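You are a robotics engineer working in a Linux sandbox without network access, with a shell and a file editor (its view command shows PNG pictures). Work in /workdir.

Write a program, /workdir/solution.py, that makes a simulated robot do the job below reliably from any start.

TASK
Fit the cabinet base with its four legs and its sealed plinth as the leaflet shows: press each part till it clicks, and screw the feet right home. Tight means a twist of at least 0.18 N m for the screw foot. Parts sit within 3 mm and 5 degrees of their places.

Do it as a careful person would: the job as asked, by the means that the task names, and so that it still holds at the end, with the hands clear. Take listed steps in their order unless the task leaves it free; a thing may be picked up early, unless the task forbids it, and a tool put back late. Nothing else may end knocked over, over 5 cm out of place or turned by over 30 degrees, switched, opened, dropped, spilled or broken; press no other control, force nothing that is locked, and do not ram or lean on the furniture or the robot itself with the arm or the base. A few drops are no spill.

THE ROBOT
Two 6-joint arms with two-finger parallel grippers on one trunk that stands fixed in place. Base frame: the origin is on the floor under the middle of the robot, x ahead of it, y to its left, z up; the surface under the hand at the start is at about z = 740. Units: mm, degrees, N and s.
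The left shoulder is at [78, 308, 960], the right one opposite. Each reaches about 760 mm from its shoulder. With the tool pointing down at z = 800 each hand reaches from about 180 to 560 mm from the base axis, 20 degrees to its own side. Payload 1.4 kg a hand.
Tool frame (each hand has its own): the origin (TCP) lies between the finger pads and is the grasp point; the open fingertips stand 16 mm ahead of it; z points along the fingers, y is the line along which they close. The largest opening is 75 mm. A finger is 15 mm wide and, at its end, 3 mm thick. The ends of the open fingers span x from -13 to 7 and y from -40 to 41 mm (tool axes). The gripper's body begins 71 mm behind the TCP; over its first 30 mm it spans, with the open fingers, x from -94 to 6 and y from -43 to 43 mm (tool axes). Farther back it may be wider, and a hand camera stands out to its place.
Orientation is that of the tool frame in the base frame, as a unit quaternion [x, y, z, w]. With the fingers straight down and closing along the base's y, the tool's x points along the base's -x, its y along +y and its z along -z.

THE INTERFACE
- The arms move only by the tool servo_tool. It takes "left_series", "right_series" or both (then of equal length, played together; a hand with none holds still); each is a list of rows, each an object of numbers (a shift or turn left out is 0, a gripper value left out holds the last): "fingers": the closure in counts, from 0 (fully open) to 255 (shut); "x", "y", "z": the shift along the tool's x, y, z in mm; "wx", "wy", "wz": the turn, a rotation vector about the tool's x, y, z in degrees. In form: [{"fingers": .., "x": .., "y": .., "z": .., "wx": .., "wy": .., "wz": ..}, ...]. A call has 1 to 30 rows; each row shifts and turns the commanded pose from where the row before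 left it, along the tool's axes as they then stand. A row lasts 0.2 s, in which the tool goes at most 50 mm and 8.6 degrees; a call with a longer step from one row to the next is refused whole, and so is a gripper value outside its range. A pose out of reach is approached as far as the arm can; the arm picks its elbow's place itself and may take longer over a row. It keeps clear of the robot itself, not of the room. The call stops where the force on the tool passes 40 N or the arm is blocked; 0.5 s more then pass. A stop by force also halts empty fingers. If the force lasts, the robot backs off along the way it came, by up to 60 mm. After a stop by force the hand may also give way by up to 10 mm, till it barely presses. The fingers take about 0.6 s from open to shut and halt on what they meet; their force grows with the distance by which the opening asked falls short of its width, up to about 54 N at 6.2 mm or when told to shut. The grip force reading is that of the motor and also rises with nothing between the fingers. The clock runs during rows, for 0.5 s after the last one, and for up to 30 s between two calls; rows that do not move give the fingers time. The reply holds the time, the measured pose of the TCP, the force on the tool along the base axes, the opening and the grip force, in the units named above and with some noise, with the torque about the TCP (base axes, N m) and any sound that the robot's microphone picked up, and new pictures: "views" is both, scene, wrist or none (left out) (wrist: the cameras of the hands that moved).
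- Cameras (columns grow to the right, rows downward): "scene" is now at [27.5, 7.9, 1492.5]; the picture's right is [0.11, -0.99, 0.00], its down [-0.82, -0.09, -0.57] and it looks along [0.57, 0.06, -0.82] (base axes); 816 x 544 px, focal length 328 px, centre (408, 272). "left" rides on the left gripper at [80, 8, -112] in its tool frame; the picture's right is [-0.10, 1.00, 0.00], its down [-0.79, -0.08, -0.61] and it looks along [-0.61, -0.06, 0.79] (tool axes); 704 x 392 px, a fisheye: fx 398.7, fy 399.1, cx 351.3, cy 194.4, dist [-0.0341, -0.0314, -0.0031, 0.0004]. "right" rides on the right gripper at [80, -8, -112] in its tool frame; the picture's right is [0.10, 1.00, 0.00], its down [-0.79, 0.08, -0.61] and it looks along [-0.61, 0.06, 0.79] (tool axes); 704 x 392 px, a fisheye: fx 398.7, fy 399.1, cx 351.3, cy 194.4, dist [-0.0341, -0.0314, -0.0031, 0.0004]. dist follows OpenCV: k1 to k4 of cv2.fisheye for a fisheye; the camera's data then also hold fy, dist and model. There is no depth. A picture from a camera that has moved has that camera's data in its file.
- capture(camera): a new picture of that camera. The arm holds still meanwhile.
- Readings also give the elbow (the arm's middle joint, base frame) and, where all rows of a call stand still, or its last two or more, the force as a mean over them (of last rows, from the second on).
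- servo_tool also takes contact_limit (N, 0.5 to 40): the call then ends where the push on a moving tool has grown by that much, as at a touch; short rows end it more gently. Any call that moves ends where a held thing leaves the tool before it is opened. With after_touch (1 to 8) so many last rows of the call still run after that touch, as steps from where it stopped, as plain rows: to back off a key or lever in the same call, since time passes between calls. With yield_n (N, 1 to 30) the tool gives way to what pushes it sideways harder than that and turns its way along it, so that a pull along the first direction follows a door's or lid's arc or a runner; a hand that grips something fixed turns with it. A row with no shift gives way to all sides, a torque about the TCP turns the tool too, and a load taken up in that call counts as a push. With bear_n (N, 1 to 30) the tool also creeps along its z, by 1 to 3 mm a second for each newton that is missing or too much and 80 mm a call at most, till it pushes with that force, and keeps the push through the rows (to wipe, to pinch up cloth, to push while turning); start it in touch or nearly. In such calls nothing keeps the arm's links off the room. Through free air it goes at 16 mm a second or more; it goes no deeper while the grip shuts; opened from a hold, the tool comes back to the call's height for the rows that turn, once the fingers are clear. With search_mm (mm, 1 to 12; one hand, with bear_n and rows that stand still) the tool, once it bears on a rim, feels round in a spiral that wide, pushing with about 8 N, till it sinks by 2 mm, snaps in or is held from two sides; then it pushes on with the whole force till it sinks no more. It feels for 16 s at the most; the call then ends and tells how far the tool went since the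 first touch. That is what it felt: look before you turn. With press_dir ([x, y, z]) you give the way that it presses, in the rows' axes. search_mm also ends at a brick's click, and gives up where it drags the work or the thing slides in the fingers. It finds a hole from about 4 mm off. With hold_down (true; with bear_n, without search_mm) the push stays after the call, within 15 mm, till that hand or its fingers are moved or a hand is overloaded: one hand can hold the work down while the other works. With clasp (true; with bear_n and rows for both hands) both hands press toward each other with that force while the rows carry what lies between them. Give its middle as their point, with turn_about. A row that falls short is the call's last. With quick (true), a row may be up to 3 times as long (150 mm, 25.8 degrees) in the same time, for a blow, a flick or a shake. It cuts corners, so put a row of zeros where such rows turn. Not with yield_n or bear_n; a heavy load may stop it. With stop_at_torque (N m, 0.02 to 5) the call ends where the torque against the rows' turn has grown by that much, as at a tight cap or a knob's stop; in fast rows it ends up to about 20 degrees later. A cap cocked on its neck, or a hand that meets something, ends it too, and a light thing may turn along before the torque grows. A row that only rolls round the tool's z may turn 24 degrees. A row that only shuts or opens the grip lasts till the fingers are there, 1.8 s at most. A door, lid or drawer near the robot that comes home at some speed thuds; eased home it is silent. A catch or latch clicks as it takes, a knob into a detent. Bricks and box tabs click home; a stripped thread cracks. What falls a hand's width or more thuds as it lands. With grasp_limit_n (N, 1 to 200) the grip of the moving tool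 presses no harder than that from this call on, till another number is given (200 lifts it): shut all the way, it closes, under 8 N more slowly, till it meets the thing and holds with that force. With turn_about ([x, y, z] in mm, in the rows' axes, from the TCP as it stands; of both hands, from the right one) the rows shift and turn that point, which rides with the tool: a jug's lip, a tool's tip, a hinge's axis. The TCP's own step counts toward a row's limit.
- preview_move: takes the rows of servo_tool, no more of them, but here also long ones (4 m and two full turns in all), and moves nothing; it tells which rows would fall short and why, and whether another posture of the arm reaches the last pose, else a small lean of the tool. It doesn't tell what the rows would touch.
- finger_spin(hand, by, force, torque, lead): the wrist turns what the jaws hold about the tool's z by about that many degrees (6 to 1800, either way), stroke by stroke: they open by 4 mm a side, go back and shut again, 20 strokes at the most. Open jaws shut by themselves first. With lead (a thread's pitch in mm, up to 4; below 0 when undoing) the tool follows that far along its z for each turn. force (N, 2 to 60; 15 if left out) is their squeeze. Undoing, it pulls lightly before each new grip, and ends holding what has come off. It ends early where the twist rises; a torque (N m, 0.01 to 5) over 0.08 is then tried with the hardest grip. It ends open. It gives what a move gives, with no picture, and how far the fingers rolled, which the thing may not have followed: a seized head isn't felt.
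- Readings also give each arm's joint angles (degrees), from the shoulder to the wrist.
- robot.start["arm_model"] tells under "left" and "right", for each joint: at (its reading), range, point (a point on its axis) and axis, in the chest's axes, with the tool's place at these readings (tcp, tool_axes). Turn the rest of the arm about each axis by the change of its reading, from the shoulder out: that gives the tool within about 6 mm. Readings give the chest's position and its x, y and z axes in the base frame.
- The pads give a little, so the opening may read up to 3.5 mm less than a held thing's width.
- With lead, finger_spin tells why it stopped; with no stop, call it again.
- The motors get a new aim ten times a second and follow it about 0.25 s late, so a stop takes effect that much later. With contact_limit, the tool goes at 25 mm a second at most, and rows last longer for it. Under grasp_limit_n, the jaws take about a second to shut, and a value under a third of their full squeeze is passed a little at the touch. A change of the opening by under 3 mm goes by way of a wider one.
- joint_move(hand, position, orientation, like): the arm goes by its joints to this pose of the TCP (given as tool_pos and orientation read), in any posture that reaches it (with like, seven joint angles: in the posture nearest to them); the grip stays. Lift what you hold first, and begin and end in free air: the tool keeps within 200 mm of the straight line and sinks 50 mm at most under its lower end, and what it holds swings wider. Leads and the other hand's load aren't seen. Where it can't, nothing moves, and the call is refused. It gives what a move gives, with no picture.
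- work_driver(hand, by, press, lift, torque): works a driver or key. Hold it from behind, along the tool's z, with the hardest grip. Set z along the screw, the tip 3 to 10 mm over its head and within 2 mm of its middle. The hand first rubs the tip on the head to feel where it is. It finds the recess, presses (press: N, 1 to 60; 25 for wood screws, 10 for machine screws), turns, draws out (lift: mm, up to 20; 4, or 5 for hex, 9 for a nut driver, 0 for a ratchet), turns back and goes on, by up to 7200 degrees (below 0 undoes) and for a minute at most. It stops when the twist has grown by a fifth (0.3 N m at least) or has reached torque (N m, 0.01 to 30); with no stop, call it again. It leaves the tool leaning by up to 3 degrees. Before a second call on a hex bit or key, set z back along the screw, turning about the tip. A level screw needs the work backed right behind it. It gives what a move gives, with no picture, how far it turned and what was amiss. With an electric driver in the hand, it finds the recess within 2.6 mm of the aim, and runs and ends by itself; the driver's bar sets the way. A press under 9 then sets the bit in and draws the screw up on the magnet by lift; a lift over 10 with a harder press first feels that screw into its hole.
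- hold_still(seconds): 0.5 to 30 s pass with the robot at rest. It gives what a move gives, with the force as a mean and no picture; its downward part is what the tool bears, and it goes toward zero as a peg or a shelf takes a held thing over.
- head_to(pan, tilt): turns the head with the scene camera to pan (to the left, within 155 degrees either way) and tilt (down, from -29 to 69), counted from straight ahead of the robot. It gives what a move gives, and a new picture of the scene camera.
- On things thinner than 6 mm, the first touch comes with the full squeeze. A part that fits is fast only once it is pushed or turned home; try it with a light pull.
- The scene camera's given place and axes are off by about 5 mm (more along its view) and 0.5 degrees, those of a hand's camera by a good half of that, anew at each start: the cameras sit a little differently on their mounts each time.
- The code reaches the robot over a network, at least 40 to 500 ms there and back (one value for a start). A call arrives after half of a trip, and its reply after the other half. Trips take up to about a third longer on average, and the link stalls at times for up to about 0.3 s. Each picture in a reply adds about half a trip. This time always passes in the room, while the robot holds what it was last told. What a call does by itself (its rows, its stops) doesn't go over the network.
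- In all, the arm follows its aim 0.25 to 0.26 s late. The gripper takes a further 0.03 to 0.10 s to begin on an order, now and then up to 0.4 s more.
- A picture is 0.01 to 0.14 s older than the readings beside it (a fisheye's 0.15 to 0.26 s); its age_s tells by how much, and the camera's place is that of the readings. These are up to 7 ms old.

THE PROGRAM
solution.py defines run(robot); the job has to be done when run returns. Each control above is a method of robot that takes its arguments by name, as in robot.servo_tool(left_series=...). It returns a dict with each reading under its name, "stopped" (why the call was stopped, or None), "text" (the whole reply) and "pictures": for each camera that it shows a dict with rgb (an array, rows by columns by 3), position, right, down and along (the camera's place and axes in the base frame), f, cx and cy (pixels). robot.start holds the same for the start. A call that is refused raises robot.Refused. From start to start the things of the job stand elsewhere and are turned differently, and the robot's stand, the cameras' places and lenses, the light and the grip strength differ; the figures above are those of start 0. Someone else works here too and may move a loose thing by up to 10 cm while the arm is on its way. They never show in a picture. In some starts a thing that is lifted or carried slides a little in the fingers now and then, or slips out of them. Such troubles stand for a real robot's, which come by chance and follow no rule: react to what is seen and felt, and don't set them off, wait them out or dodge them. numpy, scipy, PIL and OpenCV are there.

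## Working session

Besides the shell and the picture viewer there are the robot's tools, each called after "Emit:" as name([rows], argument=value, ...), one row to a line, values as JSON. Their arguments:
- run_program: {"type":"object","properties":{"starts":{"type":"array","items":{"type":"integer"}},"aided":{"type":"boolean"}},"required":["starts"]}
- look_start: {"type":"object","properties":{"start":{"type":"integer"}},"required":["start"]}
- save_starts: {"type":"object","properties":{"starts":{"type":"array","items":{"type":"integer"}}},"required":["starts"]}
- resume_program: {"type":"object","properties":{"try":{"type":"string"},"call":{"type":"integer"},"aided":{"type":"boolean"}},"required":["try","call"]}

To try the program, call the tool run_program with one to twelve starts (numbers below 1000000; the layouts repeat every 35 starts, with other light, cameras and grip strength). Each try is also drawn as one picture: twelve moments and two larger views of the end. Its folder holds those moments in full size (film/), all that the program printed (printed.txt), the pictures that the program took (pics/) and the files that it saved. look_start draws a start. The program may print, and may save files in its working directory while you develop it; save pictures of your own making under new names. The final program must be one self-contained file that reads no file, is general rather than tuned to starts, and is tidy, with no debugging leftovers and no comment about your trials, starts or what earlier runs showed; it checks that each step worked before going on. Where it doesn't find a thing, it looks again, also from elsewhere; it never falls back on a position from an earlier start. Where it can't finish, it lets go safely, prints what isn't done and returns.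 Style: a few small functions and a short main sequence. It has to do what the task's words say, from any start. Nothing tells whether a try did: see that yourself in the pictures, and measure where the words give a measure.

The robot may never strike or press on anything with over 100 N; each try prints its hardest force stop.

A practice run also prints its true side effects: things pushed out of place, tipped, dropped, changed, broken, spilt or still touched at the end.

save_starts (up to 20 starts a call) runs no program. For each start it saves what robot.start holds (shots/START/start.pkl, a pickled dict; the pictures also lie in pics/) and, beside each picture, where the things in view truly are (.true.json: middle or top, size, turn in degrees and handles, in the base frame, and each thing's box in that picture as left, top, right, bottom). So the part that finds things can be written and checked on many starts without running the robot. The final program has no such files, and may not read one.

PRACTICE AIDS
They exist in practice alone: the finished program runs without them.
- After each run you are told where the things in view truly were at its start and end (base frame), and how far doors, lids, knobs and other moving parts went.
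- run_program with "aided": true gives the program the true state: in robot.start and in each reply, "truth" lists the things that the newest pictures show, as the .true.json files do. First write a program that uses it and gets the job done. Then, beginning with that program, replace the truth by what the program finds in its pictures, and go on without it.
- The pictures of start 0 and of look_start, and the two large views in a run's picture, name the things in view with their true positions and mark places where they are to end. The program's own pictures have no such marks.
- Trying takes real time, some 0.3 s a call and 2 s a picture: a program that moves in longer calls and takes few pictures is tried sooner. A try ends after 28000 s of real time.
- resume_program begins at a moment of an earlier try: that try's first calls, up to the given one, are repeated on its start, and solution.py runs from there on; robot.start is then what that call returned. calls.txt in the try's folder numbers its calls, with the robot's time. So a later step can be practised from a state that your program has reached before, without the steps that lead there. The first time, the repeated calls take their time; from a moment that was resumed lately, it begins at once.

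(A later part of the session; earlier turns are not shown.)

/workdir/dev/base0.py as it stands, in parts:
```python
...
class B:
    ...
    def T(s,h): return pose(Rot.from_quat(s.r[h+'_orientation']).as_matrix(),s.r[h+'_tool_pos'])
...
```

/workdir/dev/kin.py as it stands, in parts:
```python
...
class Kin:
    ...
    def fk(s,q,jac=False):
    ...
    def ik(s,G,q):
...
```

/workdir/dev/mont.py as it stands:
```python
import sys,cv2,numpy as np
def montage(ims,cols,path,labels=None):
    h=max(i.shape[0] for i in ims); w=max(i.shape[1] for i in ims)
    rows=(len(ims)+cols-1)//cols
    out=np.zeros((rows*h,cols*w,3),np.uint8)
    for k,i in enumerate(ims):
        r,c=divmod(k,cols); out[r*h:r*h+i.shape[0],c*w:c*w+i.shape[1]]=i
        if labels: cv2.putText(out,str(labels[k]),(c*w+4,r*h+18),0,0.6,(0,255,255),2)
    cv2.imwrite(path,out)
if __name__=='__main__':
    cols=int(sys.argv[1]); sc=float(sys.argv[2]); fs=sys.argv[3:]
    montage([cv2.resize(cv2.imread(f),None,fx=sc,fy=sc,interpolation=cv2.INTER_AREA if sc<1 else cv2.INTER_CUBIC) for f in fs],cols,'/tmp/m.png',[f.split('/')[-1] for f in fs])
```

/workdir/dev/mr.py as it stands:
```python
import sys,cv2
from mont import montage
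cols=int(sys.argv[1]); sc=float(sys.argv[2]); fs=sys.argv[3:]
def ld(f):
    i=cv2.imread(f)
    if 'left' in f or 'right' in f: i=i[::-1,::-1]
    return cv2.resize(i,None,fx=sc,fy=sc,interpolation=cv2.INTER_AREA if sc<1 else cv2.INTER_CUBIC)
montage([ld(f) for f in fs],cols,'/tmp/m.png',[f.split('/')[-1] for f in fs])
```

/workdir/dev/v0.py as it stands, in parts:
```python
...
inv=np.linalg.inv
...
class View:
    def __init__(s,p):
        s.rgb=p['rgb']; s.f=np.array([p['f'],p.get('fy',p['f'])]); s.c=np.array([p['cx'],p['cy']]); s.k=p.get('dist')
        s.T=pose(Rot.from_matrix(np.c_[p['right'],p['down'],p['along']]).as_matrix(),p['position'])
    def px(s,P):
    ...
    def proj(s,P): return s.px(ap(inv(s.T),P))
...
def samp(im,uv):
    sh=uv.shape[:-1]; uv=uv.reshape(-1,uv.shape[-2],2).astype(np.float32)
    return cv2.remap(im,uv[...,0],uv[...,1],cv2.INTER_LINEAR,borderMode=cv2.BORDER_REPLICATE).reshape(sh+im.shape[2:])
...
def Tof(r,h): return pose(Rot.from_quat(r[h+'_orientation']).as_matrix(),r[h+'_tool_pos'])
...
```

```bash
cd /workdir; F=($(ls runs/006*/pics/*.png | grep -v 000_)); python3 dev/mr.py 2 1.2 ${F[@]:0:5} ${F[@]:6:1}; cat > dev/t5.py <<'E'
from v0 import *
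L=pickle.load(open('runs/006_start29/log.pkl','rb')); K=Kin(L[0][2]['arm_model']['right'])
np.set_printoptions(precision=1)
for i,(n,k,x) in enumerate(L):
    if n=='servo_tool': r=x
    if n=='cmd' and k['h']=='right' and K.fk(k['q'])[2,3]<780 and round(K.fk(k['q'])[2,3])%2==0:
        q,_=K.ik(Tof(r,'right'),k['q']); T,J,_,_=K.fk(q,True)
        print(round(K.fk(k['q'])[2,3]),T[:3,3],q-k['q'],np.array(r['right_force']),np.array(r['right_torque'])*10,J[:3].T@r['right_force']/1000+J[3:].T@r['right_torque']/200)
E
python3 dev/t5.py
```

```text
778 [341.7 -78.6 782.7] [-0.  -0.5 -0.5  0.6 -0.2 -0.4] [-0.1  0.5  1.3] [0.  0.5 0.3] [ 0.2 -0.4 -0.3  0.  -0.1 -0. ]
772 [342.2 -78.3 776.5] [-0.1 -0.3 -0.8  0.8 -0.3 -0.4] [-0.1  0.2  0.3] [-0.2  0.5  0. ] [ 0.1 -0.1 -0.   0.1 -0.1  0. ]
766 [342.8 -78.1 774.5] [-0.1 -0.7 -1.   1.4 -0.2 -0.5] [1.4 0.5 4.9] [ 0.1  0.1 -0.1] [-0.2 -1.9 -1.4 -0.1  0.  -0. ]
760 [342.4 -77.8 774.1] [-0.  -1.5 -1.2  2.4 -0.2 -0.4] [-1.2 -2.   8. ] [0.1 0.  0.4] [-0.3 -2.3 -0.5  0.9  0.1 -0.1]
754 [342.4 -77.9 773.7] [-0.  -2.3 -1.4  3.3 -0.2 -0.4] [ 0.4  0.1 10.3] [-0.2  0.6 -0.1] [-0.1 -3.5 -1.8  0.4 -0.1  0. ]
748 [342.4 -78.  773.5] [-0.  -3.1 -1.5  4.2 -0.2 -0.4] [-0.6 -0.7 12.8] [-0.3  0.8 -0.4] [-0.1 -4.1 -1.7  0.8 -0.1  0. ]
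742 [342.7 -78.3 773.2] [-0.1 -3.8 -1.8  5.3 -0.3 -0.4] [-1.1 -1.8 15.8] [-0.3  0.5  0. ] [-0.3 -4.9 -1.8  1.2  0.  -0. ]
736 [342.4 -77.8 772.9] [ 0.  -4.5 -1.9  6.3 -0.2 -0.4] [-2.1 -2.1 19.4] [-0.5  0.3  0.2] [-0.1 -6.  -2.   1.6 -0.  -0. ]
730 [342.5 -77.8 772.6] [-0.  -5.3 -2.2  7.3 -0.2 -0.4] [-2.7 -3.  22.5] [-0.2  0.3  0.1] [-0.2 -6.9 -2.1  2.  -0.  -0.1]
724 [342.7 -78.2 772.4] [-0.1 -5.9 -2.5  8.6 -0.2 -0.3] [-2.2 -2.2 24.8] [-0.4  0.6 -0.3] [-0.2 -7.8 -2.8  1.9 -0.1 -0. ]
778 [480.9 -76.8 785.7] [ 0.2 -0.4 -1.1  1.  -0.1  0.1] [ 0.  -0.6  0.1] [ 0.2  0.3 -0.5] [-0.3  0.   0.1  0.1  0.1  0. ]
772 [481.3 -77.  779.3] [ 0.2 -0.5 -0.7  0.6 -0.1  0.2] [-2.6 -0.8  1.4] [ 0.   0.1 -0.2] [ 0.2 -0.1  0.4  0.7 -0.1  0. ]
766 [481.1 -77.2 774.6] [ 0.2 -0.3 -1.4  1.3 -0.1  0.2] [-0.3  0.3  1.9] [-0.5  0.2 -0.4] [ 0.2 -0.8 -0.3  0.2 -0.   0.1]
760 [481.1 -77.2 774.4] [ 0.2 -0.8 -1.8  2.1 -0.1  0.2] [-0.5  0.2  4.6] [0.  0.1 0. ] [ 0.2 -2.  -0.9  0.3 -0.1  0. ]
754 [480.9 -77.  774.1] [ 0.2 -1.6 -1.6  2.6 -0.1  0.2] [2.2 2.  6.9] [-0.1  0.8 -0.1] [ 0.3 -3.6 -2.2 -0.3 -0.1  0. ]
748 [481.  -76.9 774. ] [ 0.2 -1.8 -2.4  3.8 -0.1  0.2] [-3.  -1.8  8.3] [ 0.2 -0.2  0.1] [-0.1 -3.2 -0.8  1.2  0.  -0. ]
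742 [480.9 -77.  773.8] [ 0.2 -2.4 -2.5  4.5 -0.1  0.2] [-0.4  0.3 10.5] [-0.1  0.7  0.1] [ 0.2 -4.7 -2.1  0.6 -0.1  0. ]
736 [481.  -76.7 773.4] [ 0.2 -2.9 -2.9  5.4 -0.1  0.2] [-3.  -1.7 12.3] [-0.3  0.6  0.1] [-0.  -4.9 -1.5  1.4  0.  -0. ]
730 [481.  -76.7 773.1] [ 0.2 -3.5 -3.   6.1 -0.1  0.2] [-3.5 -1.7 12.5] [-0.2  0.2 -0.4] [ 0.  -5.  -1.5  1.5 -0.   0.1]
724 [480.9 -77.1 772.7] [ 0.2 -4.2 -2.8  6.6 -0.1  0.2] [-4.4 -1.7 15.1] [-0.4  0.6 -0.5] [ 0.2 -5.9 -1.8  1.8 -0.1  0.1]
778 [482.8 -78.4 785.6] [ 0.1 -0.7 -0.6  0.8  0.3  0.1] [0.1 0.  1.4] [-0.4  0.2  0.2] [-0.  -0.6 -0.4 -0.1  0.  -0. ]
772 [482.3 -78.5 778.3] [ 0.1 -0.7 -0.3  0.3  0.3  0.1] [-0.1 -0.2  0.7] [-0.6  0.2  0.1] [-0.1 -0.2 -0.1  0.   0.1 -0. ]
766 [482.3 -78.4 773.7] [ 0.1 -0.9 -0.3  0.5  0.1 -0. ] [-0.7 -0.5  0.3] [ 0.1  0.3 -0.3] [-0.1  0.   0.3  0.2  0.   0. ]
760 [484.6 -77.5 771.2] [ 0.1 -1.3 -0.2  0.1  0.4  0.1] [-0.6 -0.3  3.6] [-0.4  0.4 -0.1] [-0.  -1.5 -0.7 -0.2  0.  -0. ]
754 [487.  -76.4 770.8] [ 0.1 -2.  -0.3  0.2  0.2  0.1] [-1.6 -1.5  5.3] [-0.6  0.9 -0.5] [-0.3 -1.9 -0.6 -0.   0.1  0. ]
748 [490.  -74.4 770.6] [ 0.1 -2.6 -0.4  0.1  0.2  0.1] [-3.  -1.   8.4] [-0.3  0.3 -0.1] [ 0.2 -3.3 -1.2 -0.2 -0.1  0. ]
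742 [493.6 -72.8 770. ] [ 0.1 -3.1 -0.5 -0.3  0.3  0.1] [-4.9 -1.7  9.3] [-0.5  0.3 -0.1] [ 0.4 -3.3 -0.7  0.1 -0.1  0. ]
736 [496.8 -70.9 769.6] [ 0.1 -3.7 -0.5 -0.6  0.1  0. ] [-5.1 -1.6 10.6] [-0.3  0.5 -0.2] [ 0.4 -4.  -1.1 -0.1 -0.2  0.1]
730 [501.6 -68.5 769.2] [ 0.1 -4.1 -0.4 -1.8  0.2  0.1] [-5.8 -2.3 13.5] [-0.1  0.4 -0.1] [ 0.3 -5.2 -1.6 -0.3 -0.1  0.1]
724 [505.6 -66.1 768.7] [ 0.1 -4.6 -0.5 -2.4  0.2  0.1] [-6.6 -3.  14. ] [-0.2  0.3 -0.1] [ 0.2 -5.3 -1.4 -0.3 -0.1  0. ]
778 [399.5 -80.1 782.4] [ 0.2 -1.1  0.7 -0.2  0.4  0.1] [0.6 0.5 0.5] [0.  0.2 0.1] [ 0.  -0.3 -0.4 -0.2 -0.1 -0. ]
772 [399.3 -79.4 776.8] [ 0.3 -1.2  0.8 -0.4  0.3  0.1] [ 0.1 -0.1  0.8] [-0.2  0.2 -0.1] [-0.1 -0.3 -0.2  0.  -0.   0. ]
766 [399.  -79.4 774.4] [ 0.3 -1.5  0.4  0.6  0.3  0.2] [-1.  -0.4  4.6] [-0.6  0.2 -0.2] [ 0.1 -1.5 -0.5  0.2 -0.2  0.1]
760 [399.4 -80.  774.5] [ 0.2 -2.4  0.4  1.4  0.4  0.2] [-1.7 -1.1  7.6] [-1.1  0.3  0.1] [ 0.  -2.5 -0.8  0.5 -0.2  0.1]
754 [399.4 -79.9 774.2] [ 0.2 -3.2  0.1  2.4  0.3  0.3] [-2.6 -1.9 10.5] [-0.7  0.2 -0.1] [-0.1 -3.4 -1.   0.7 -0.3  0.2]
748 [398.8 -78.9 773.8] [ 0.2 -3.8 -0.2  3.5 -0.   0.4] [-2.8 -2.4 12.3] [-0.7 -0.4  0.6] [-0.1 -4.  -1.2  0.7 -0.3  0.1]
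742 [398.6 -78.5 773.5] [ 0.1 -4.7 -0.1  4.  -0.5  0.9] [-2.3 -4.1 15.9] [-0.7  0.5  0.7] [-0.8 -5.3 -1.8  0.8 -0.3  0.1]
736 [398.6 -78.4 773.3] [-0.  -5.5 -0.3  5.1 -0.7  1. ] [-3.8 -5.5 19.1] [-0.9  0.2  0.6] [-1.  -6.1 -1.7  1.2 -0.3  0.2]
730 [399.  -78.7 772.8] [-0.3 -6.1 -0.5  6.  -1.3  1.3] [-6.4 -6.9 23.7] [-0.5 -0.2  0.6] [-0.9 -7.4 -1.6  1.8 -0.6  0.3]
724 [399.2 -78.8 772.6] [-0.5 -6.7 -1.   7.5 -1.7  1.3] [-4.8 -8.3 26. ] [-1.   0.3  0.8] [-1.7 -8.4 -2.3  1.7 -0.4  0.3]
```

View /tmp/m.png

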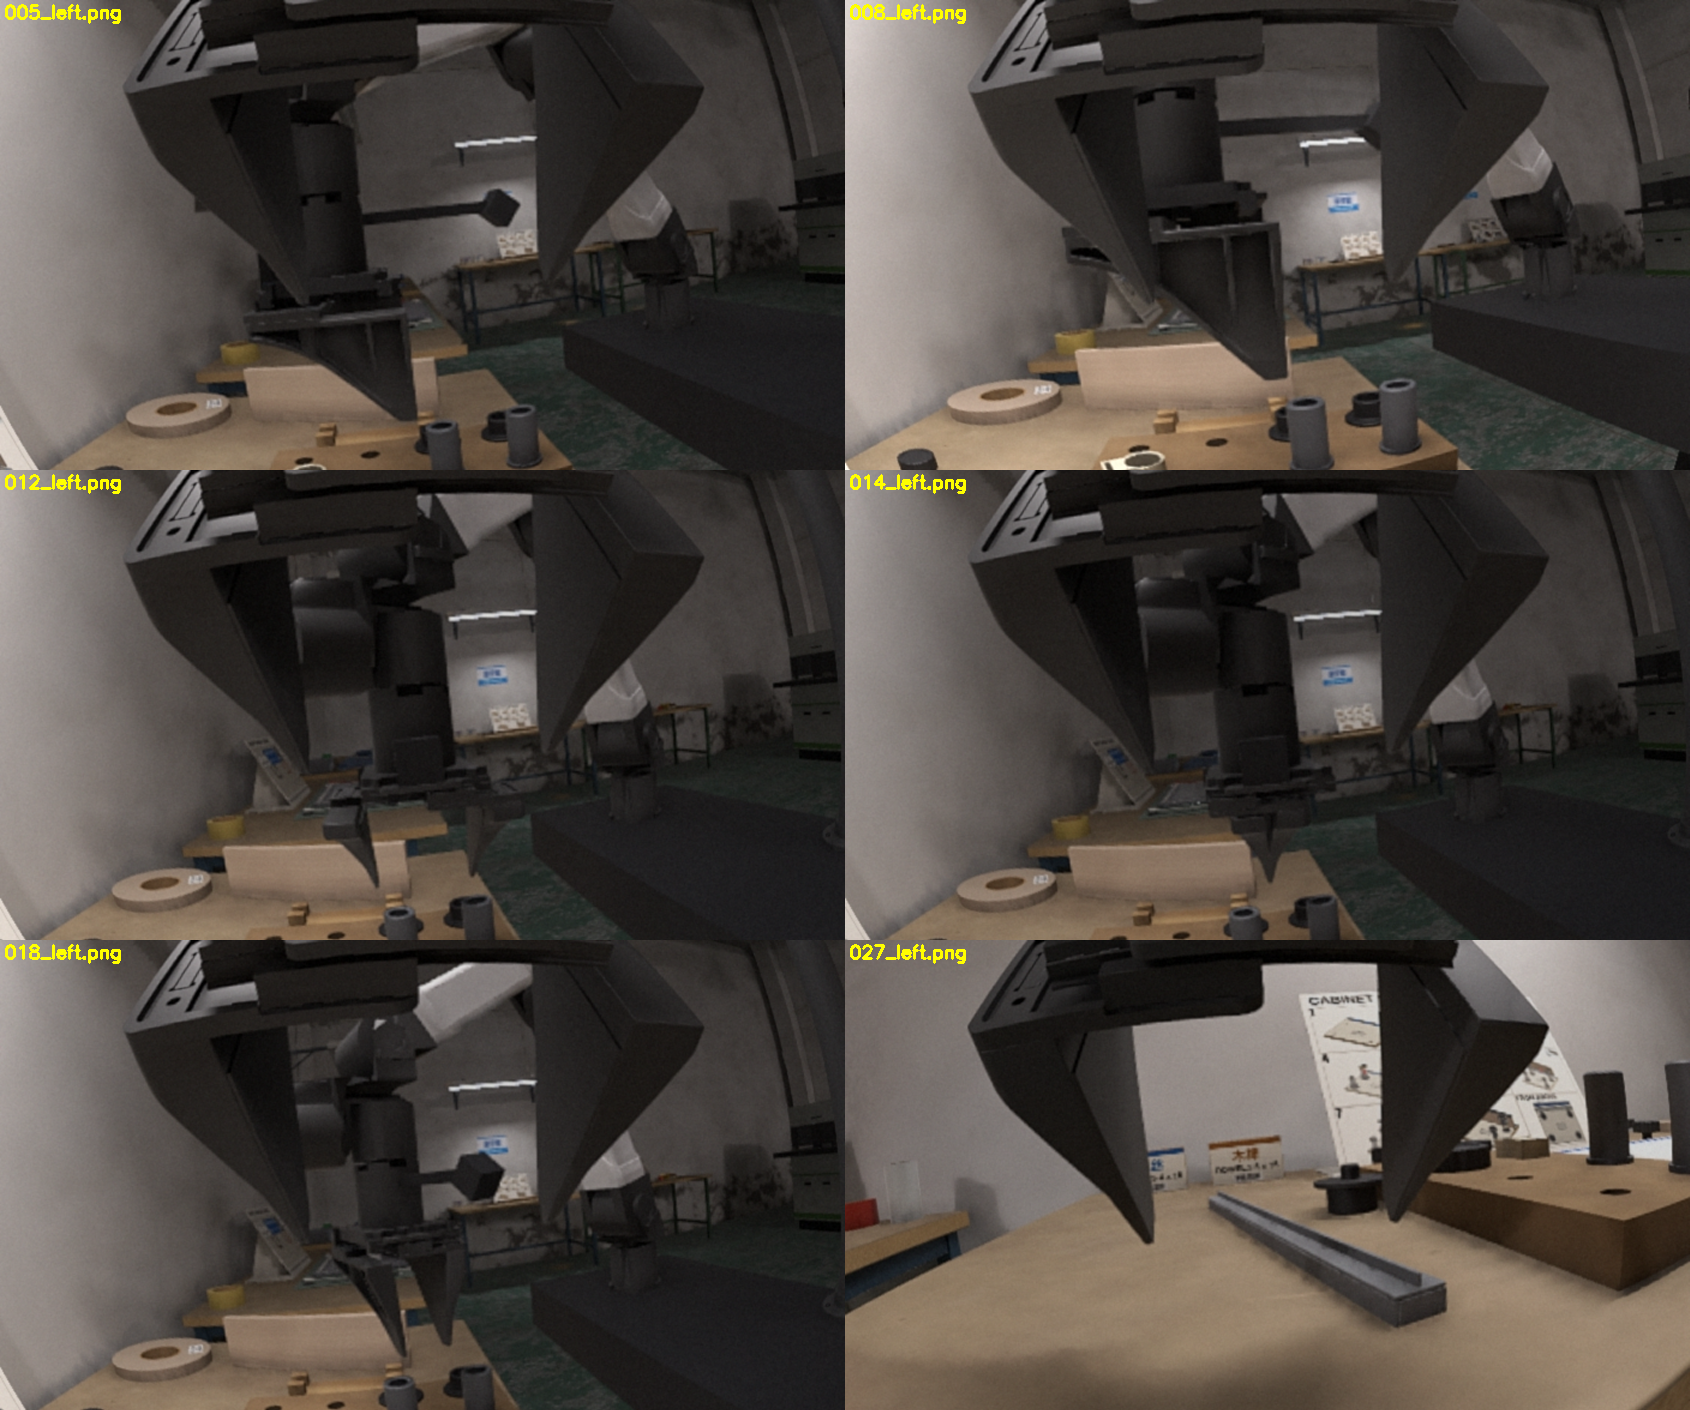

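```bash
cd /workdir; cat > dev/t6.py <<'E'
from v0 import *
from mont import montage
ims=[]
for h in ('left','right'):
  A=[];B=[]
  for k in range(35):
    s=pickle.load(open(f'shots/{k}/start.pkl','rb')); v=View(s['pictures'][h]); v.T=inv(Tof(s,h))@v.T
    Y,Z=np.meshgrid(np.arange(-80,80,.2),np.arange(-85,25,.2))
    A.append(samp(v.rgb.mean(2).astype(np.float32),v.proj(np.stack([0*Y+6,Y,Z],-1))))
  a=np.median(A,0); a=cv2.cvtColor(np.clip(a*1.8,0,255).astype(np.uint8),cv2.COLOR_GRAY2BGR)
  for y in range(-80,80,10):
    for z in range(-80,25,10): cv2.circle(a,((y+80)*5,(z+85)*5),2 if y and z else 4,(0,0,255),-1)
  ims.append(a)
montage(ims,2,'/tmp/m.png')
E
python3 dev/t6.py
```

```text
(no output)
```

View /tmp/m.png

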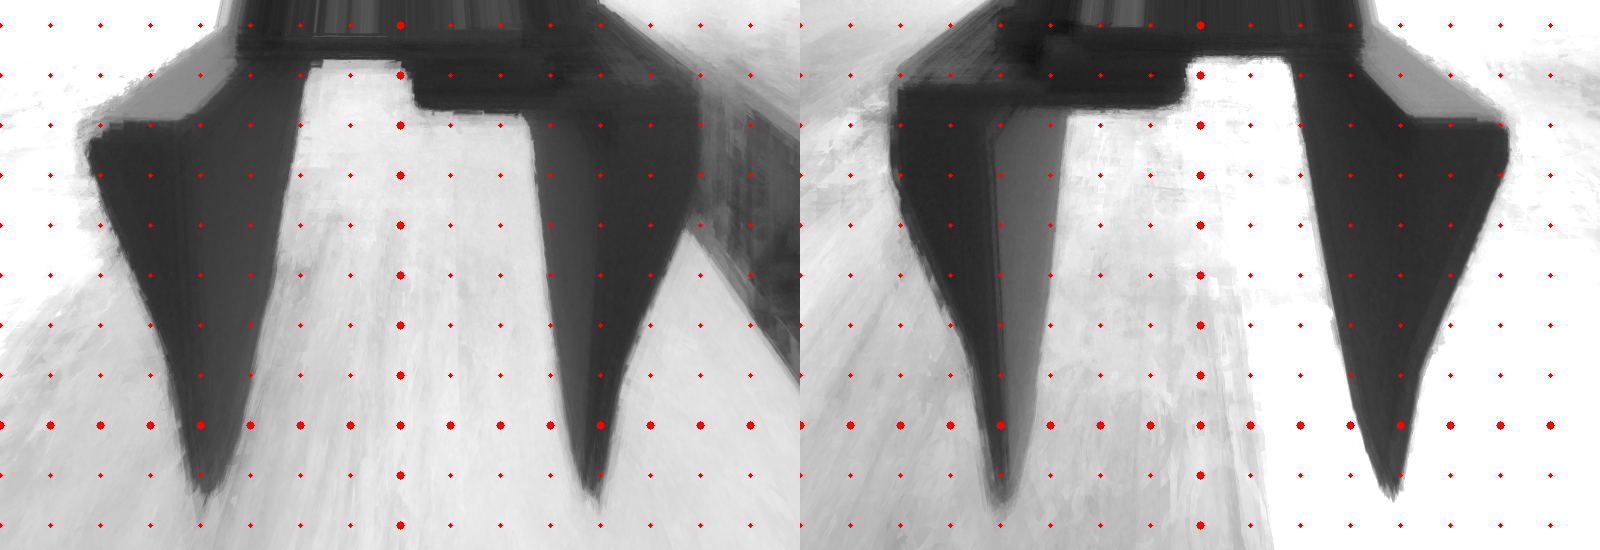

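```bash
cd /workdir; mkdir -p src; cat > src/a_geometry.py <<'E'
"""Fits a cabinet base with four legs, two plinth clips, the plinth board and its sealing strip.

Every thing is found by matching a simple solid model of it to the edges in a picture.  The base
panel doubles as the target on which the arms and cameras are calibrated.  Parts are pressed home
by loading the arm's soft joints.  Units are mm, degrees and N; a pose is a 4 x 4 matrix.
"""
from dataclasses import dataclass
from itertools import product

import cv2
import numpy as np
from numpy.linalg import inv, norm, solve
from scipy.spatial.transform import Rotation

X, Y, Z = np.eye(3)
TABLE = 740.0


class Setback(Exception):
    """A step did not work out; it may be tried again."""


# ---------------------------------------------------------------- geometry

def unit(v):
    return v / (norm(v, axis=-1, keepdims=True) + 1e-12)


def pose(axes, origin):
    T = np.eye(4)
    T[:3, :3], T[:3, 3] = axes, origin
    return T


def shift(v):
    return pose(np.eye(3), v)


def turn(v):
    """The pose turned by a rotation vector."""
    return pose(cv2.Rodrigues(np.radians(np.asarray(v, float)))[0], 0)


def twist(v):
    """The pose for six numbers: a rotation vector, then a shift."""
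    return shift(v[3:6]) @ turn(v[:3])


def untwist(T):
    return np.r_[Rotation.from_matrix(T[:3, :3]).as_rotvec(degrees=True), T[:3, 3]]


def carry(T, points):
    return np.asarray(points) @ T[:3, :3].T + T[:3, 3]


def aligned(origin, z, y):
    """The pose with this z axis whose y axis is nearest to the given one."""
    x = unit(np.cross(y, z))
    return pose(np.c_[x, np.cross(unit(z), x), unit(z)], origin)


def heading(v):
    return np.degrees(np.arctan2(v[1], v[0]))


def tilt(T):
    return np.degrees(np.arccos(np.clip(T[2, 2], -1, 1)))


def apart(A, B):
    return norm(A[:3, 3] - B[:3, 3])


def wrapped(angle):
    return (angle + 180) % 360 - 180


E
cat > src/b_shapes.py <<'E'
# ---------------------------------------------------------------- solid models
# An edge sample is a row of point, tangent, outward direction and polarity
# (+1: brighter outside, -1: darker outside, 0: either).

def line_edge(a, b, outward, step, polarity=0):
    a, b = np.array(a, float), np.array(b, float)
    n = max(1, round(norm(b - a) / step))
    points = a + np.outer((np.arange(n) + 0.5) / n, b - a)
    return np.c_[points, np.tile(np.r_[unit(b - a), unit(np.array(outward)), polarity], (n, 1))]


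def circle_edge(centre, radius, outward, upward, step, polarity=0):
    angles = np.linspace(0, 2 * np.pi, max(12, round(2 * np.pi * radius / step)), endpoint=False)
    radial = np.c_[np.cos(angles), np.sin(angles), 0 * angles]
    return np.c_[centre + radius * radial, np.cross(Z, radial),
                 unit(outward * radial + upward * Z), 0 * angles + polarity]


def polygon_edge(corners, step, polarity):
    corners = np.array(corners, float)
    return np.vstack([line_edge(a, b, (a + b) / 2 - corners.mean(0), step, polarity)
                      for a, b in zip(corners, np.roll(corners, 1, 0))])


def box_edges(box, step):
    limits = np.reshape(box, (3, 2))
    middle, half = limits.mean(1), np.diff(limits)[:, 0] / 2
    edges = []
    for out in map(np.array, product((-1, 0, 1), repeat=3)):
        if abs(out).sum() == 2:
            at, along = middle + half * out, half * (out == 0)
            edges.append(line_edge(at - along, at + along, out, step))
    return np.vstack(edges)


class Shape:
    """A solid of rings (r0, r1, z0, z1) about z and boxes (x0, x1, y0, y1, z0, z1)."""

    def __init__(self, name, rings=(), boxes=(), outline=1, step=4.0, marks=None):
        self.name, self.rings, self.boxes = name, rings, boxes
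        self.outline, self.step = outline, step
        edges = [box_edges(box, step) for box in boxes]
        for r0, r1, *ends in rings:
            edges += [circle_edge(z * Z, r, out, up, step)
                      for r, out in ((r0, -1), (r1, 1)) if r for z, up in zip(ends, (-1, 1))]
        self.rims = np.vstack(edges)
        self.points = self.rims[:, :3]
        self.bottom, self.top = self.points[:, 2].min(), self.points[:, 2].max()
        self.radius = norm(self.points, axis=1).max()
        self.marks = marks

    def distance(self, points):
        """Roughly how far the points lie outside the solid (below zero: inside)."""
        x, y, z = np.moveaxis(points, -1, 0)
        r, most = np.hypot(x, y), np.maximum.reduce
        parts = [most([(r0 or -99) - r, r - r1, z0 - z, z - z1]) for r0, r1, z0, z1 in self.rings]
        parts += [most([x0 - x, x - x1, y0 - y, y - y1, z0 - z, z - z1])
                  for x0, x1, y0, y1, z0, z1 in self.boxes]
        return np.minimum.reduce(parts)

    def blocks(self, starts, directions, reach=75.0, step=2.0):
        lengths = np.arange(1, reach, step, dtype=np.float32)[:, None, None]
        return self.distance(np.float32(starts) + lengths * np.float32(directions)).min(0) < 0

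    def edges(self, eye):
        """The edge samples that can be seen from a point."""
        if self.marks is not None:
            return self.marks
        edges = [self.rims]
        for (_, r, z0, z1), side in product(self.rings, (-1, 1)):
            if norm(eye[:2]) > r + 1:
                angle = np.arctan2(eye[1], eye[0]) + side * np.arccos(r / norm(eye[:2]))
                out = np.array([np.cos(angle), np.sin(angle), 0])
                edges.append(line_edge(r * out + z0 * Z, r * out + z1 * Z, out, self.step))
        edges = np.vstack(edges)
        sight = unit(eye - edges[:, :3])
        seen = ~self.blocks(edges[:, :3] + 0.4 * edges[:, 6:9], sight)
        edges, sight = edges[seen], sight[seen]
        edges[:, 9] = self.outline * ~self.blocks(edges[:, :3] + edges[:, 6:9], -sight)
        return edges


def rectangle(x, y0, y1):
    return [(-x, y0, 0), (x, y0, 0), (x, y1, 0), (-x, y1, 0)]


# The panel's frame lies on its top face, with y towards the blue (plinth) edge.
HOLES = [np.array([x, y, 0.0]) for y in (45, -100) for x in (-115, 115)]
PANEL = Shape("base panel", boxes=[(-160, 160, -140, 140, -18, 0)], marks=np.vstack(
    [polygon_edge(rectangle(160, -140, 140), 7, -1), polygon_edge(rectangle(150, 115, 133), 7, 1)]
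    + [circle_edge(hole, 7.4, 1, 0, 3, 1) for hole in HOLES]))
SOCKET = Shape("leg socket", [(0, 6.5, -17.5, -5.5), (0, 28, -5.5, -1.5), (13.5, 18, -1.5, 17.5)])
TUBE = Shape("leg tube", [(0, 13, -39, -21), (0, 19, -21, -17), (10, 16, -17, 39)])
FOOT = Shape("screw foot", [(0, 8.5, -19, 3), (0, 25.3, 3, 19)])
CLIP = Shape("plinth clip", [(16.5, 20, -8, 8)], [(-14, 14, 17, 29, -8, 8), (-14, 14, 34, 37, -8, 8)], outline=-1, step=3)


E
cat > src/c_views.py <<'E'
# ---------------------------------------------------------------- pictures and model fitting

def sample(image, pixels):
    flat = np.float32(pixels).reshape(-1, pixels.shape[-2], 2)
    values = cv2.remap(image, flat, None, cv2.INTER_LINEAR, borderMode=cv2.BORDER_REPLICATE)
    return values.reshape(pixels.shape[:-1] + image.shape[2:])


class View:
    """A picture with its lens, the camera's pose and a mask of the pixels that can be used."""

    def __init__(self, picture):
        self.rgb = cv2.GaussianBlur(np.float32(picture["rgb"]), (0, 0), 0.7)
        self.focal = np.array([picture["f"], picture.get("fy", picture["f"])])
        self.centre = np.array([picture["cx"], picture["cy"]]) - 0.5
        self.lens = np.r_[picture["dist"][::-1], 1] if "dist" in picture else None
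        self.T = aligned(picture["position"], np.array(picture["along"]), picture["down"])
        self.free = np.zeros(self.rgb.shape[:2], np.float32)
        self.free[3:-3, 3:-3] = 1

    def project(self, points):
        local = (np.asarray(points) - self.T[:3, 3]) @ self.T[:3, :3]
        across, depth = local[..., :2], local[..., 2:]
        if self.lens is None:
            return across / np.maximum(depth, 1) * self.focal + self.centre
        radius = norm(across, axis=-1, keepdims=True) + 1e-9
        angle = np.minimum(np.arctan2(radius, depth), 1.3)
        return across / radius * angle * np.polyval(self.lens, angle ** 2) * self.focal + self.centre

    def rays(self, pixels):
        flat = (np.asarray(pixels) - self.centre) / self.focal
        radius = norm(flat, axis=-1, keepdims=True) + 1e-9
        angle = np.arctan(radius)
        for _ in range(0 if self.lens is None else 12):
            angle = radius / np.polyval(self.lens, angle ** 2)
        return np.concatenate([flat / radius * np.sin(angle), np.cos(angle)], -1) @ self.T[:3, :3].T

    def on_level(self, pixels, height):
        """Where the pixels' rays meet a level plane."""
        rays = self.rays(pixels)
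        return self.T[:3, 3] + rays * (height - self.T[2, 3]) / np.minimum(rays[..., 2:], -0.01)

    def sees(self, points):
        return sample(self.free, self.project(points)) > 0.9

    def hide(self, points, margin):
        """Masks out the hull of some points."""
        hull = cv2.convexHull(np.int32(self.project(points).round()))
        cv2.fillConvexPoly(self.free, hull, 0)
        cv2.polylines(self.free, [hull], True, 0, 2 * margin)


def seen_edges(view, shape, T, screens=()):
    """The shape's edge samples in the base frame, without those behind the screening things."""
    local, eye = shape.edges(carry(inv(T), view.T[:3, 3])), view.T[:3, 3]
    edges = np.c_[carry(T, local[:, :3]), local[:, 3:6] @ T[:3, :3].T,
                  local[:, 6:9] @ T[:3, :3].T, local[:, 9]]
    edges = edges[view.sees(edges[:, :3])]
    for thing in screens:
        sight = unit(eye - edges[:, :3]) @ thing.T[:3, :3]
        starts = carry(inv(thing.T), edges[:, :3])
        skip = np.maximum(2, -(starts * sight).sum(1, keepdims=True) - thing.shape.radius)
        edges = edges[~thing.shape.blocks(starts + skip * sight, sight, 2 * thing.shape.radius, 3)]
    return edges


def match_edges(view, edges, reach):
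    """For each edge sample: its normal in the picture, the pixel of the likeliest edge along
    that normal, and how distinct that edge is (0 to 1)."""
    points, polarity = edges[:, :3], edges[:, 9:]
    at = view.project(points)
    along = unit(view.project(points + 0.1 * edges[:, 3:6]) - at)
    normal = along[:, ::-1] * [1, -1]
    normal[((view.project(points + 0.1 * edges[:, 6:9]) - at) * normal).sum(1) < 0] *= -1
    steps = np.arange(-reach - 1.5, reach + 1.6, 0.5)
    line = at[:, None] + steps[:, None] * normal[:, None]
    colour = np.mean([sample(view.rgb, line + k * along[:, None]) for k in (-2.4, -0.8, 0.8, 2.4)], 0)
    change, steps = colour[:, 4:] - colour[:, :-4], steps[3:-3]
    size = norm(change, axis=2) / np.sqrt(colour[:, 2:-2].mean(2) + 20)
    before, here, after = size[:, :-2], size[:, 1:-1], size[:, 2:]
    peak = (here >= before) & (here > after) & (change[:, 1:-1].sum(2) * polarity >= 0)
    merit = peak * np.sqrt(here) * np.exp(-0.7 * (steps / reach) ** 2)
    pick = np.arange(len(at)), merit.argmax(1)
    bend = np.minimum(before[pick] - 2 * here[pick] + after[pick], -1e-6)
    found = at + normal * (steps[pick[1]] + np.clip((before - after)[pick] / bend / 4, -1, 1))[:, None]
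    distinct = peak[pick] * here[pick] ** 2 / (here[pick] ** 2 + 1)
    return normal, found, distinct * (sample(view.free, found) > 0.9)


def edge_equations(view, edges, T, reach):
    """The misses (px) of the edge samples, their slopes by a twist of T, and their weights."""
    normal, found, weight = match_edges(view, edges, reach)
    local = carry(inv(T), edges[:, :3])
    moved = np.array([carry(T @ twist(step), local) for step in np.eye(7, 6, -1) * 0.01])
    misses = ((view.project(moved) - found) * normal).sum(2)
    return misses[0], (misses[1:] - misses[0]).T / 0.01, weight


@dataclass
class Fit:
    T: np.ndarray
    support: float           # the share of the model's edges that the pictures bear out
    information: np.ndarray  # the inverse covariance of a twist of T


def fit(views, shape, T, spread, reaches=(8, 5, 3, 2), screens=(), prior=None):
    """Fits a shape's pose to the pictures' edges.  The spread tells how far the pose may stray
    from the prior one (else from T), as a twist in its own axes."""
    prior = T if prior is None else prior
    stiffness = np.diag(1 / np.square(np.array(spread, float)))
    for reach in reaches:
        sets = [(view, seen_edges(view, shape, T, screens)) for view in views]
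        sets = [edge_equations(view, edges, T, reach) for view, edges in sets if len(edges) > 11]
        if not sets:
            return Fit(T, 0.0, stiffness)
        miss, slope, distinct = map(np.concatenate, zip(*sets))
        strayed, step = untwist(inv(prior) @ T), np.zeros(6)
        for scale in np.array([0.8, 0.5, 0.35, 0.3, 0.3]) * reach:
            weight = distinct / (1 + ((miss + slope @ step) / scale / 1.5) ** 2) ** 2 / (2 * scale) ** 2
            information = slope.T @ (slope * weight[:, None]) + stiffness
            step = -solve(information, slope.T @ (weight * miss) + stiffness @ strayed)
        T = T @ twist(step)
    return Fit(T, float(np.mean(distinct * np.exp(-((miss + slope @ step) / 1.3) ** 2))), information)


E
cat > dev/lib.py <<'E'
import glob,sys,pickle,json,os
os.environ['OMP_NUM_THREADS']='1'; os.environ['OPENBLAS_NUM_THREADS']='1'
sys.path.insert(0,'/workdir/dev')
for _f in sorted(glob.glob('/workdir/src/*.py')): exec(compile(open(_f).read(),_f,'exec'))
from mont import montage
np.set_printoptions(precision=2,suppress=True,linewidth=200)
def loadpic(f):
    d=json.load(open(f[:-4]+'.json')); d['rgb']=cv2.imread(f)[...,::-1]; return View(d)
def draw(view,items,size=300,gamma=.6,pad=1.25,flip=True,screens=()):
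    px=[view.project(seen_edges(view,s,T,screens)[:,:3]) for s,T in items]
    a=np.vstack(px)
    if not len(a): a=np.array([[0,0],[700,390.]])
    c=(a.min(0)+a.max(0))/2; r=max(10,(a.max(0)-a.min(0)).max()/2*pad); k=size/2/r*(-1 if flip and view.lens is not None else 1)
    M=np.array([[k,0,size/2-k*c[0]],[0,k,size/2-k*c[1]]])
    im=(view.rgb[...,::-1]/255)**gamma*255; im[view.free<.5,0]+=40
    im=np.ascontiguousarray(np.clip(cv2.warpAffine(np.float32(im),M,(size,size),flags=cv2.INTER_CUBIC),0,255).astype(np.uint8))
    for p,col in zip(px,[(0,0,255),(0,255,0),(255,255,0),(0,255,255)]*9):
        for u in p@M[:,:2].T+M[:,2]: cv2.circle(im,tuple(int(x*8) for x in u),7,col,-1,cv2.LINE_AA,3)
    return im
E
cat > dev/t7.py <<'E'
from lib import *
from scipy.optimize import minimize
def px(x,y): return np.array([703-(x%915)/1.3,391-(y%510)/1.3])
R='runs/004_start24/pics/'
cases=[(SOCKET,'076_left',px(1365,872),758),(SOCKET,'083_left',px(462,305),758),(SOCKET,'060_right',px(314,1400),771),(TUBE,'087_left',px(1382,345),779),(TUBE,'089_left',px(468,950),779),(TUBE,'083_left',px(843,212),779),(FOOT,'092_left',px(1412,858),759),(FOOT,'074_left',px(460,890),762),(FOOT,'069_left',px(283,382),762),(CLIP,'069_left',px(470,380),773),(CLIP,'071_left',px(1393,370),773)]
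ims=[];out=[]
for sh,f,u,z in cases:
    v=loadpic(R+f+'.png'); p=v.on_level(u,z); best=None
    for d in (.92,1,1.08):
      for a in ([[0,0,-161],[0,0,-150]] if sh is CLIP else [[0,0,0],[-10,0,0]]):
        F=fit([v],sh,shift(v.T[:3,3]+(p-v.T[:3,3])*d)@turn(a),[15,15,15,20,20,20],(14,10,8,5,3,3,2,2))
        if best is None or F.support>best.support: best=F
    print(sh.name,f,best.support,best.T[:3,3],tilt(best.T)); ims.append(draw(v,[(sh,best.T)],440)); out.append((sh.name,R+f+'.png',best.T))
montage(ims,4,'/tmp/m.png'); pickle.dump(out,open('dev/dims.pkl','wb'))
E
time python3 dev/t7.py
```

```text
leg socket 076_left 0.4961154103390057 [339.01 410.91 757.52] 8.640407804958308
leg socket 083_left 0.5045108965023222 [535.46 444.63 766.77] 14.912504996510553
leg socket 060_right 0.66976251996183 [ 202.76 -373.71  774.73] 3.696106059793651
leg tube 087_left 0.6716701184278857 [593.5  242.2  787.84] 5.079668200515486
leg tube 089_left 0.7562324823697306 [599.02 242.16 784.39] 4.765767491691311
leg tube 083_left 0.659517121397183 [613.05 252.32 792.04] 3.5091476709348672
screw foot 092_left 0.6287715012642052 [526.28  51.19 771.36] 4.87210561810558
screw foot 074_left 0.5633839703768629 [389.36 259.24 764.36] 3.4852854808722307
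screw foot 069_left 0.6622764462994244 [381.3  253.78 758.35] 2.782580146893722
plinth clip 069_left 0.5452000084521545 [374.98 177.38 771.45] 18.958415960645485
plinth clip 071_left 0.6467667538630961 [364.   176.36 771.68] 3.986606097724891
real	0m1.895s
user	0m1.537s
sys	0m0.162s
```

View /tmp/m.png

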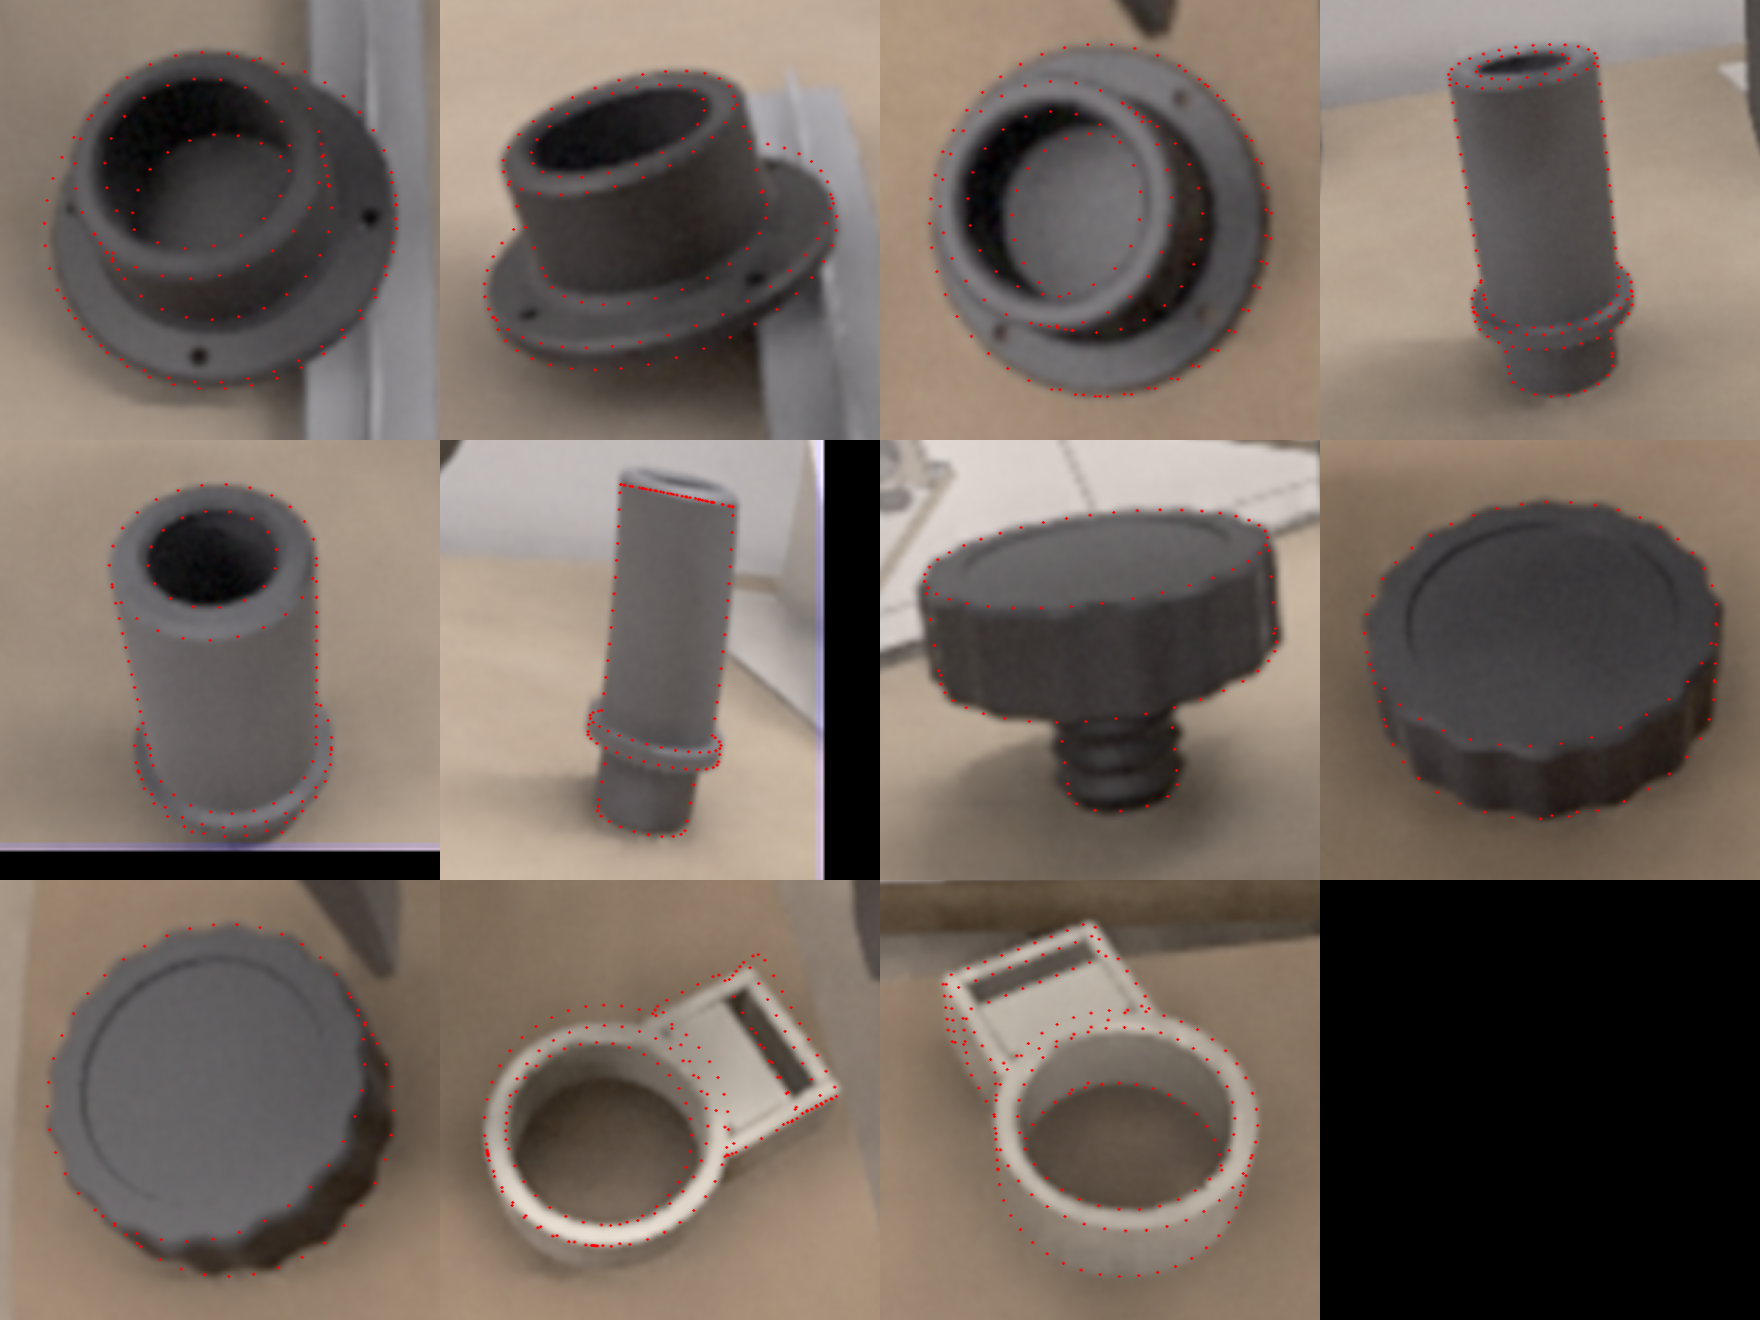

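```bash
cd /workdir; python3 - <<'E'
s=open('src/b_shapes.py').read()
s=s.replace('''        self.rims = np.vstack(edges)
''','''        self.rims = self.true_edges(np.vstack(edges))
''')
s=s.replace('''    def distance(self, points):''','''    def true_edges(self, edges):
        """Drops the seams between pieces, and makes creases point into the open."""
        out, side = edges[:, 6:9], np.cross(edges[:, 3:6], edges[:, 6:9])
        ways = np.array([out, side, -side])
        free = self.distance(edges[:, :3] + 0.3 * ways) > 0
        edges[:, 6:9] = (ways * free[..., None]).sum(0)
        return edges[free.sum(0) % 2 == 1]

    def distance(self, points):''')
open('src/b_shapes.py','w').write(s)
E
cat > dev/t8.py <<'E'
from lib import *
D=pickle.load(open('dev/dims.pkl','rb'))
mk={'leg socket':(lambda d:Shape('s',[(0,6.5,-17.5,-6.5),(0,28,-6.5,d[0]),(d[1],d[2],d[0],d[3]),(0,d[1],d[0]-1,d[4])]),[-3.5,13.5,18,17.5,-2.5]),
'leg tube':(lambda d:Shape('t',[(0,d[0],-39,d[5]),(0,d[1],d[5],d[2]),(d[3],d[4],d[2],39)]),[13,19,-18,10,16,-21]),
'screw foot':(lambda d:Shape('f',[(0,d[0],d[1],d[2]),(0,25.3,d[2],19)]),[8.5,-19,3]),
'plinth clip':(lambda d:Shape('c',[(d[0],20,d[1],8)],[(-d[2],d[2],17,d[3],d[1],8),(-d[2],d[2],d[4],d[5],d[1],8),(-d[2],-d[6],14,36,d[1],8),(d[6],d[2],14,36,d[1],8)],-1,3),[16.5,-8,14,29,34,37,11])}
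ims=[]
for n,(f,d) in mk.items():
    C=[[loadpic(p),T] for m,p,T in D if m==n]; d=np.array(d,float)
    if n=='plinth clip': C[0][1]=shift(C[0][1][:3,3])@turn([0,0,-155])
    def sc(d,upd=False,R=(3,2,2)):
        s=f(d); t=0
        for c in C:
            F=fit([c[0]],s,c[1],[5,5,5,20,20,20],R); t+=F.support
            if upd:c[1]=F.T
        return t/len(C)
    sc(d,True,(8,5,5,3,3,2))
    for st in (1,1,.6,.6,.4,.4):
        sc(d,True,(5,3,2,2)); b=sc(d,True)
        for i in range(len(d)):
            e=np.eye(len(d))[i]*st; lo,hi=sc(d-e),sc(d+e)
            d=d+e*(np.clip((hi-lo)/2/max(2*b-hi-lo,1e-3),-1,1)); b=sc(d,True)
    print(n,d,b); ims+=[draw(c[0],[(f(d),c[1])],330) for c in C[:2]]
montage(ims,4,'/tmp/m.png')
E
time python3 dev/t8.py
```

```text
leg socket [-3.91 14.13 19.19 16.76 -1.98] 0.6764770631249061
leg tube [ 14.03  19.36 -17.36  10.16  16.27 -21.77] 0.728522257063208
screw foot [  8.1  -17.22   5.32] 0.6868885235882386
plinth clip [16.45 -7.39 14.28 29.73 34.63 37.86 11.27] 0.7902999869418619
real	0m6.913s
user	0m6.824s
sys	0m0.059s
```

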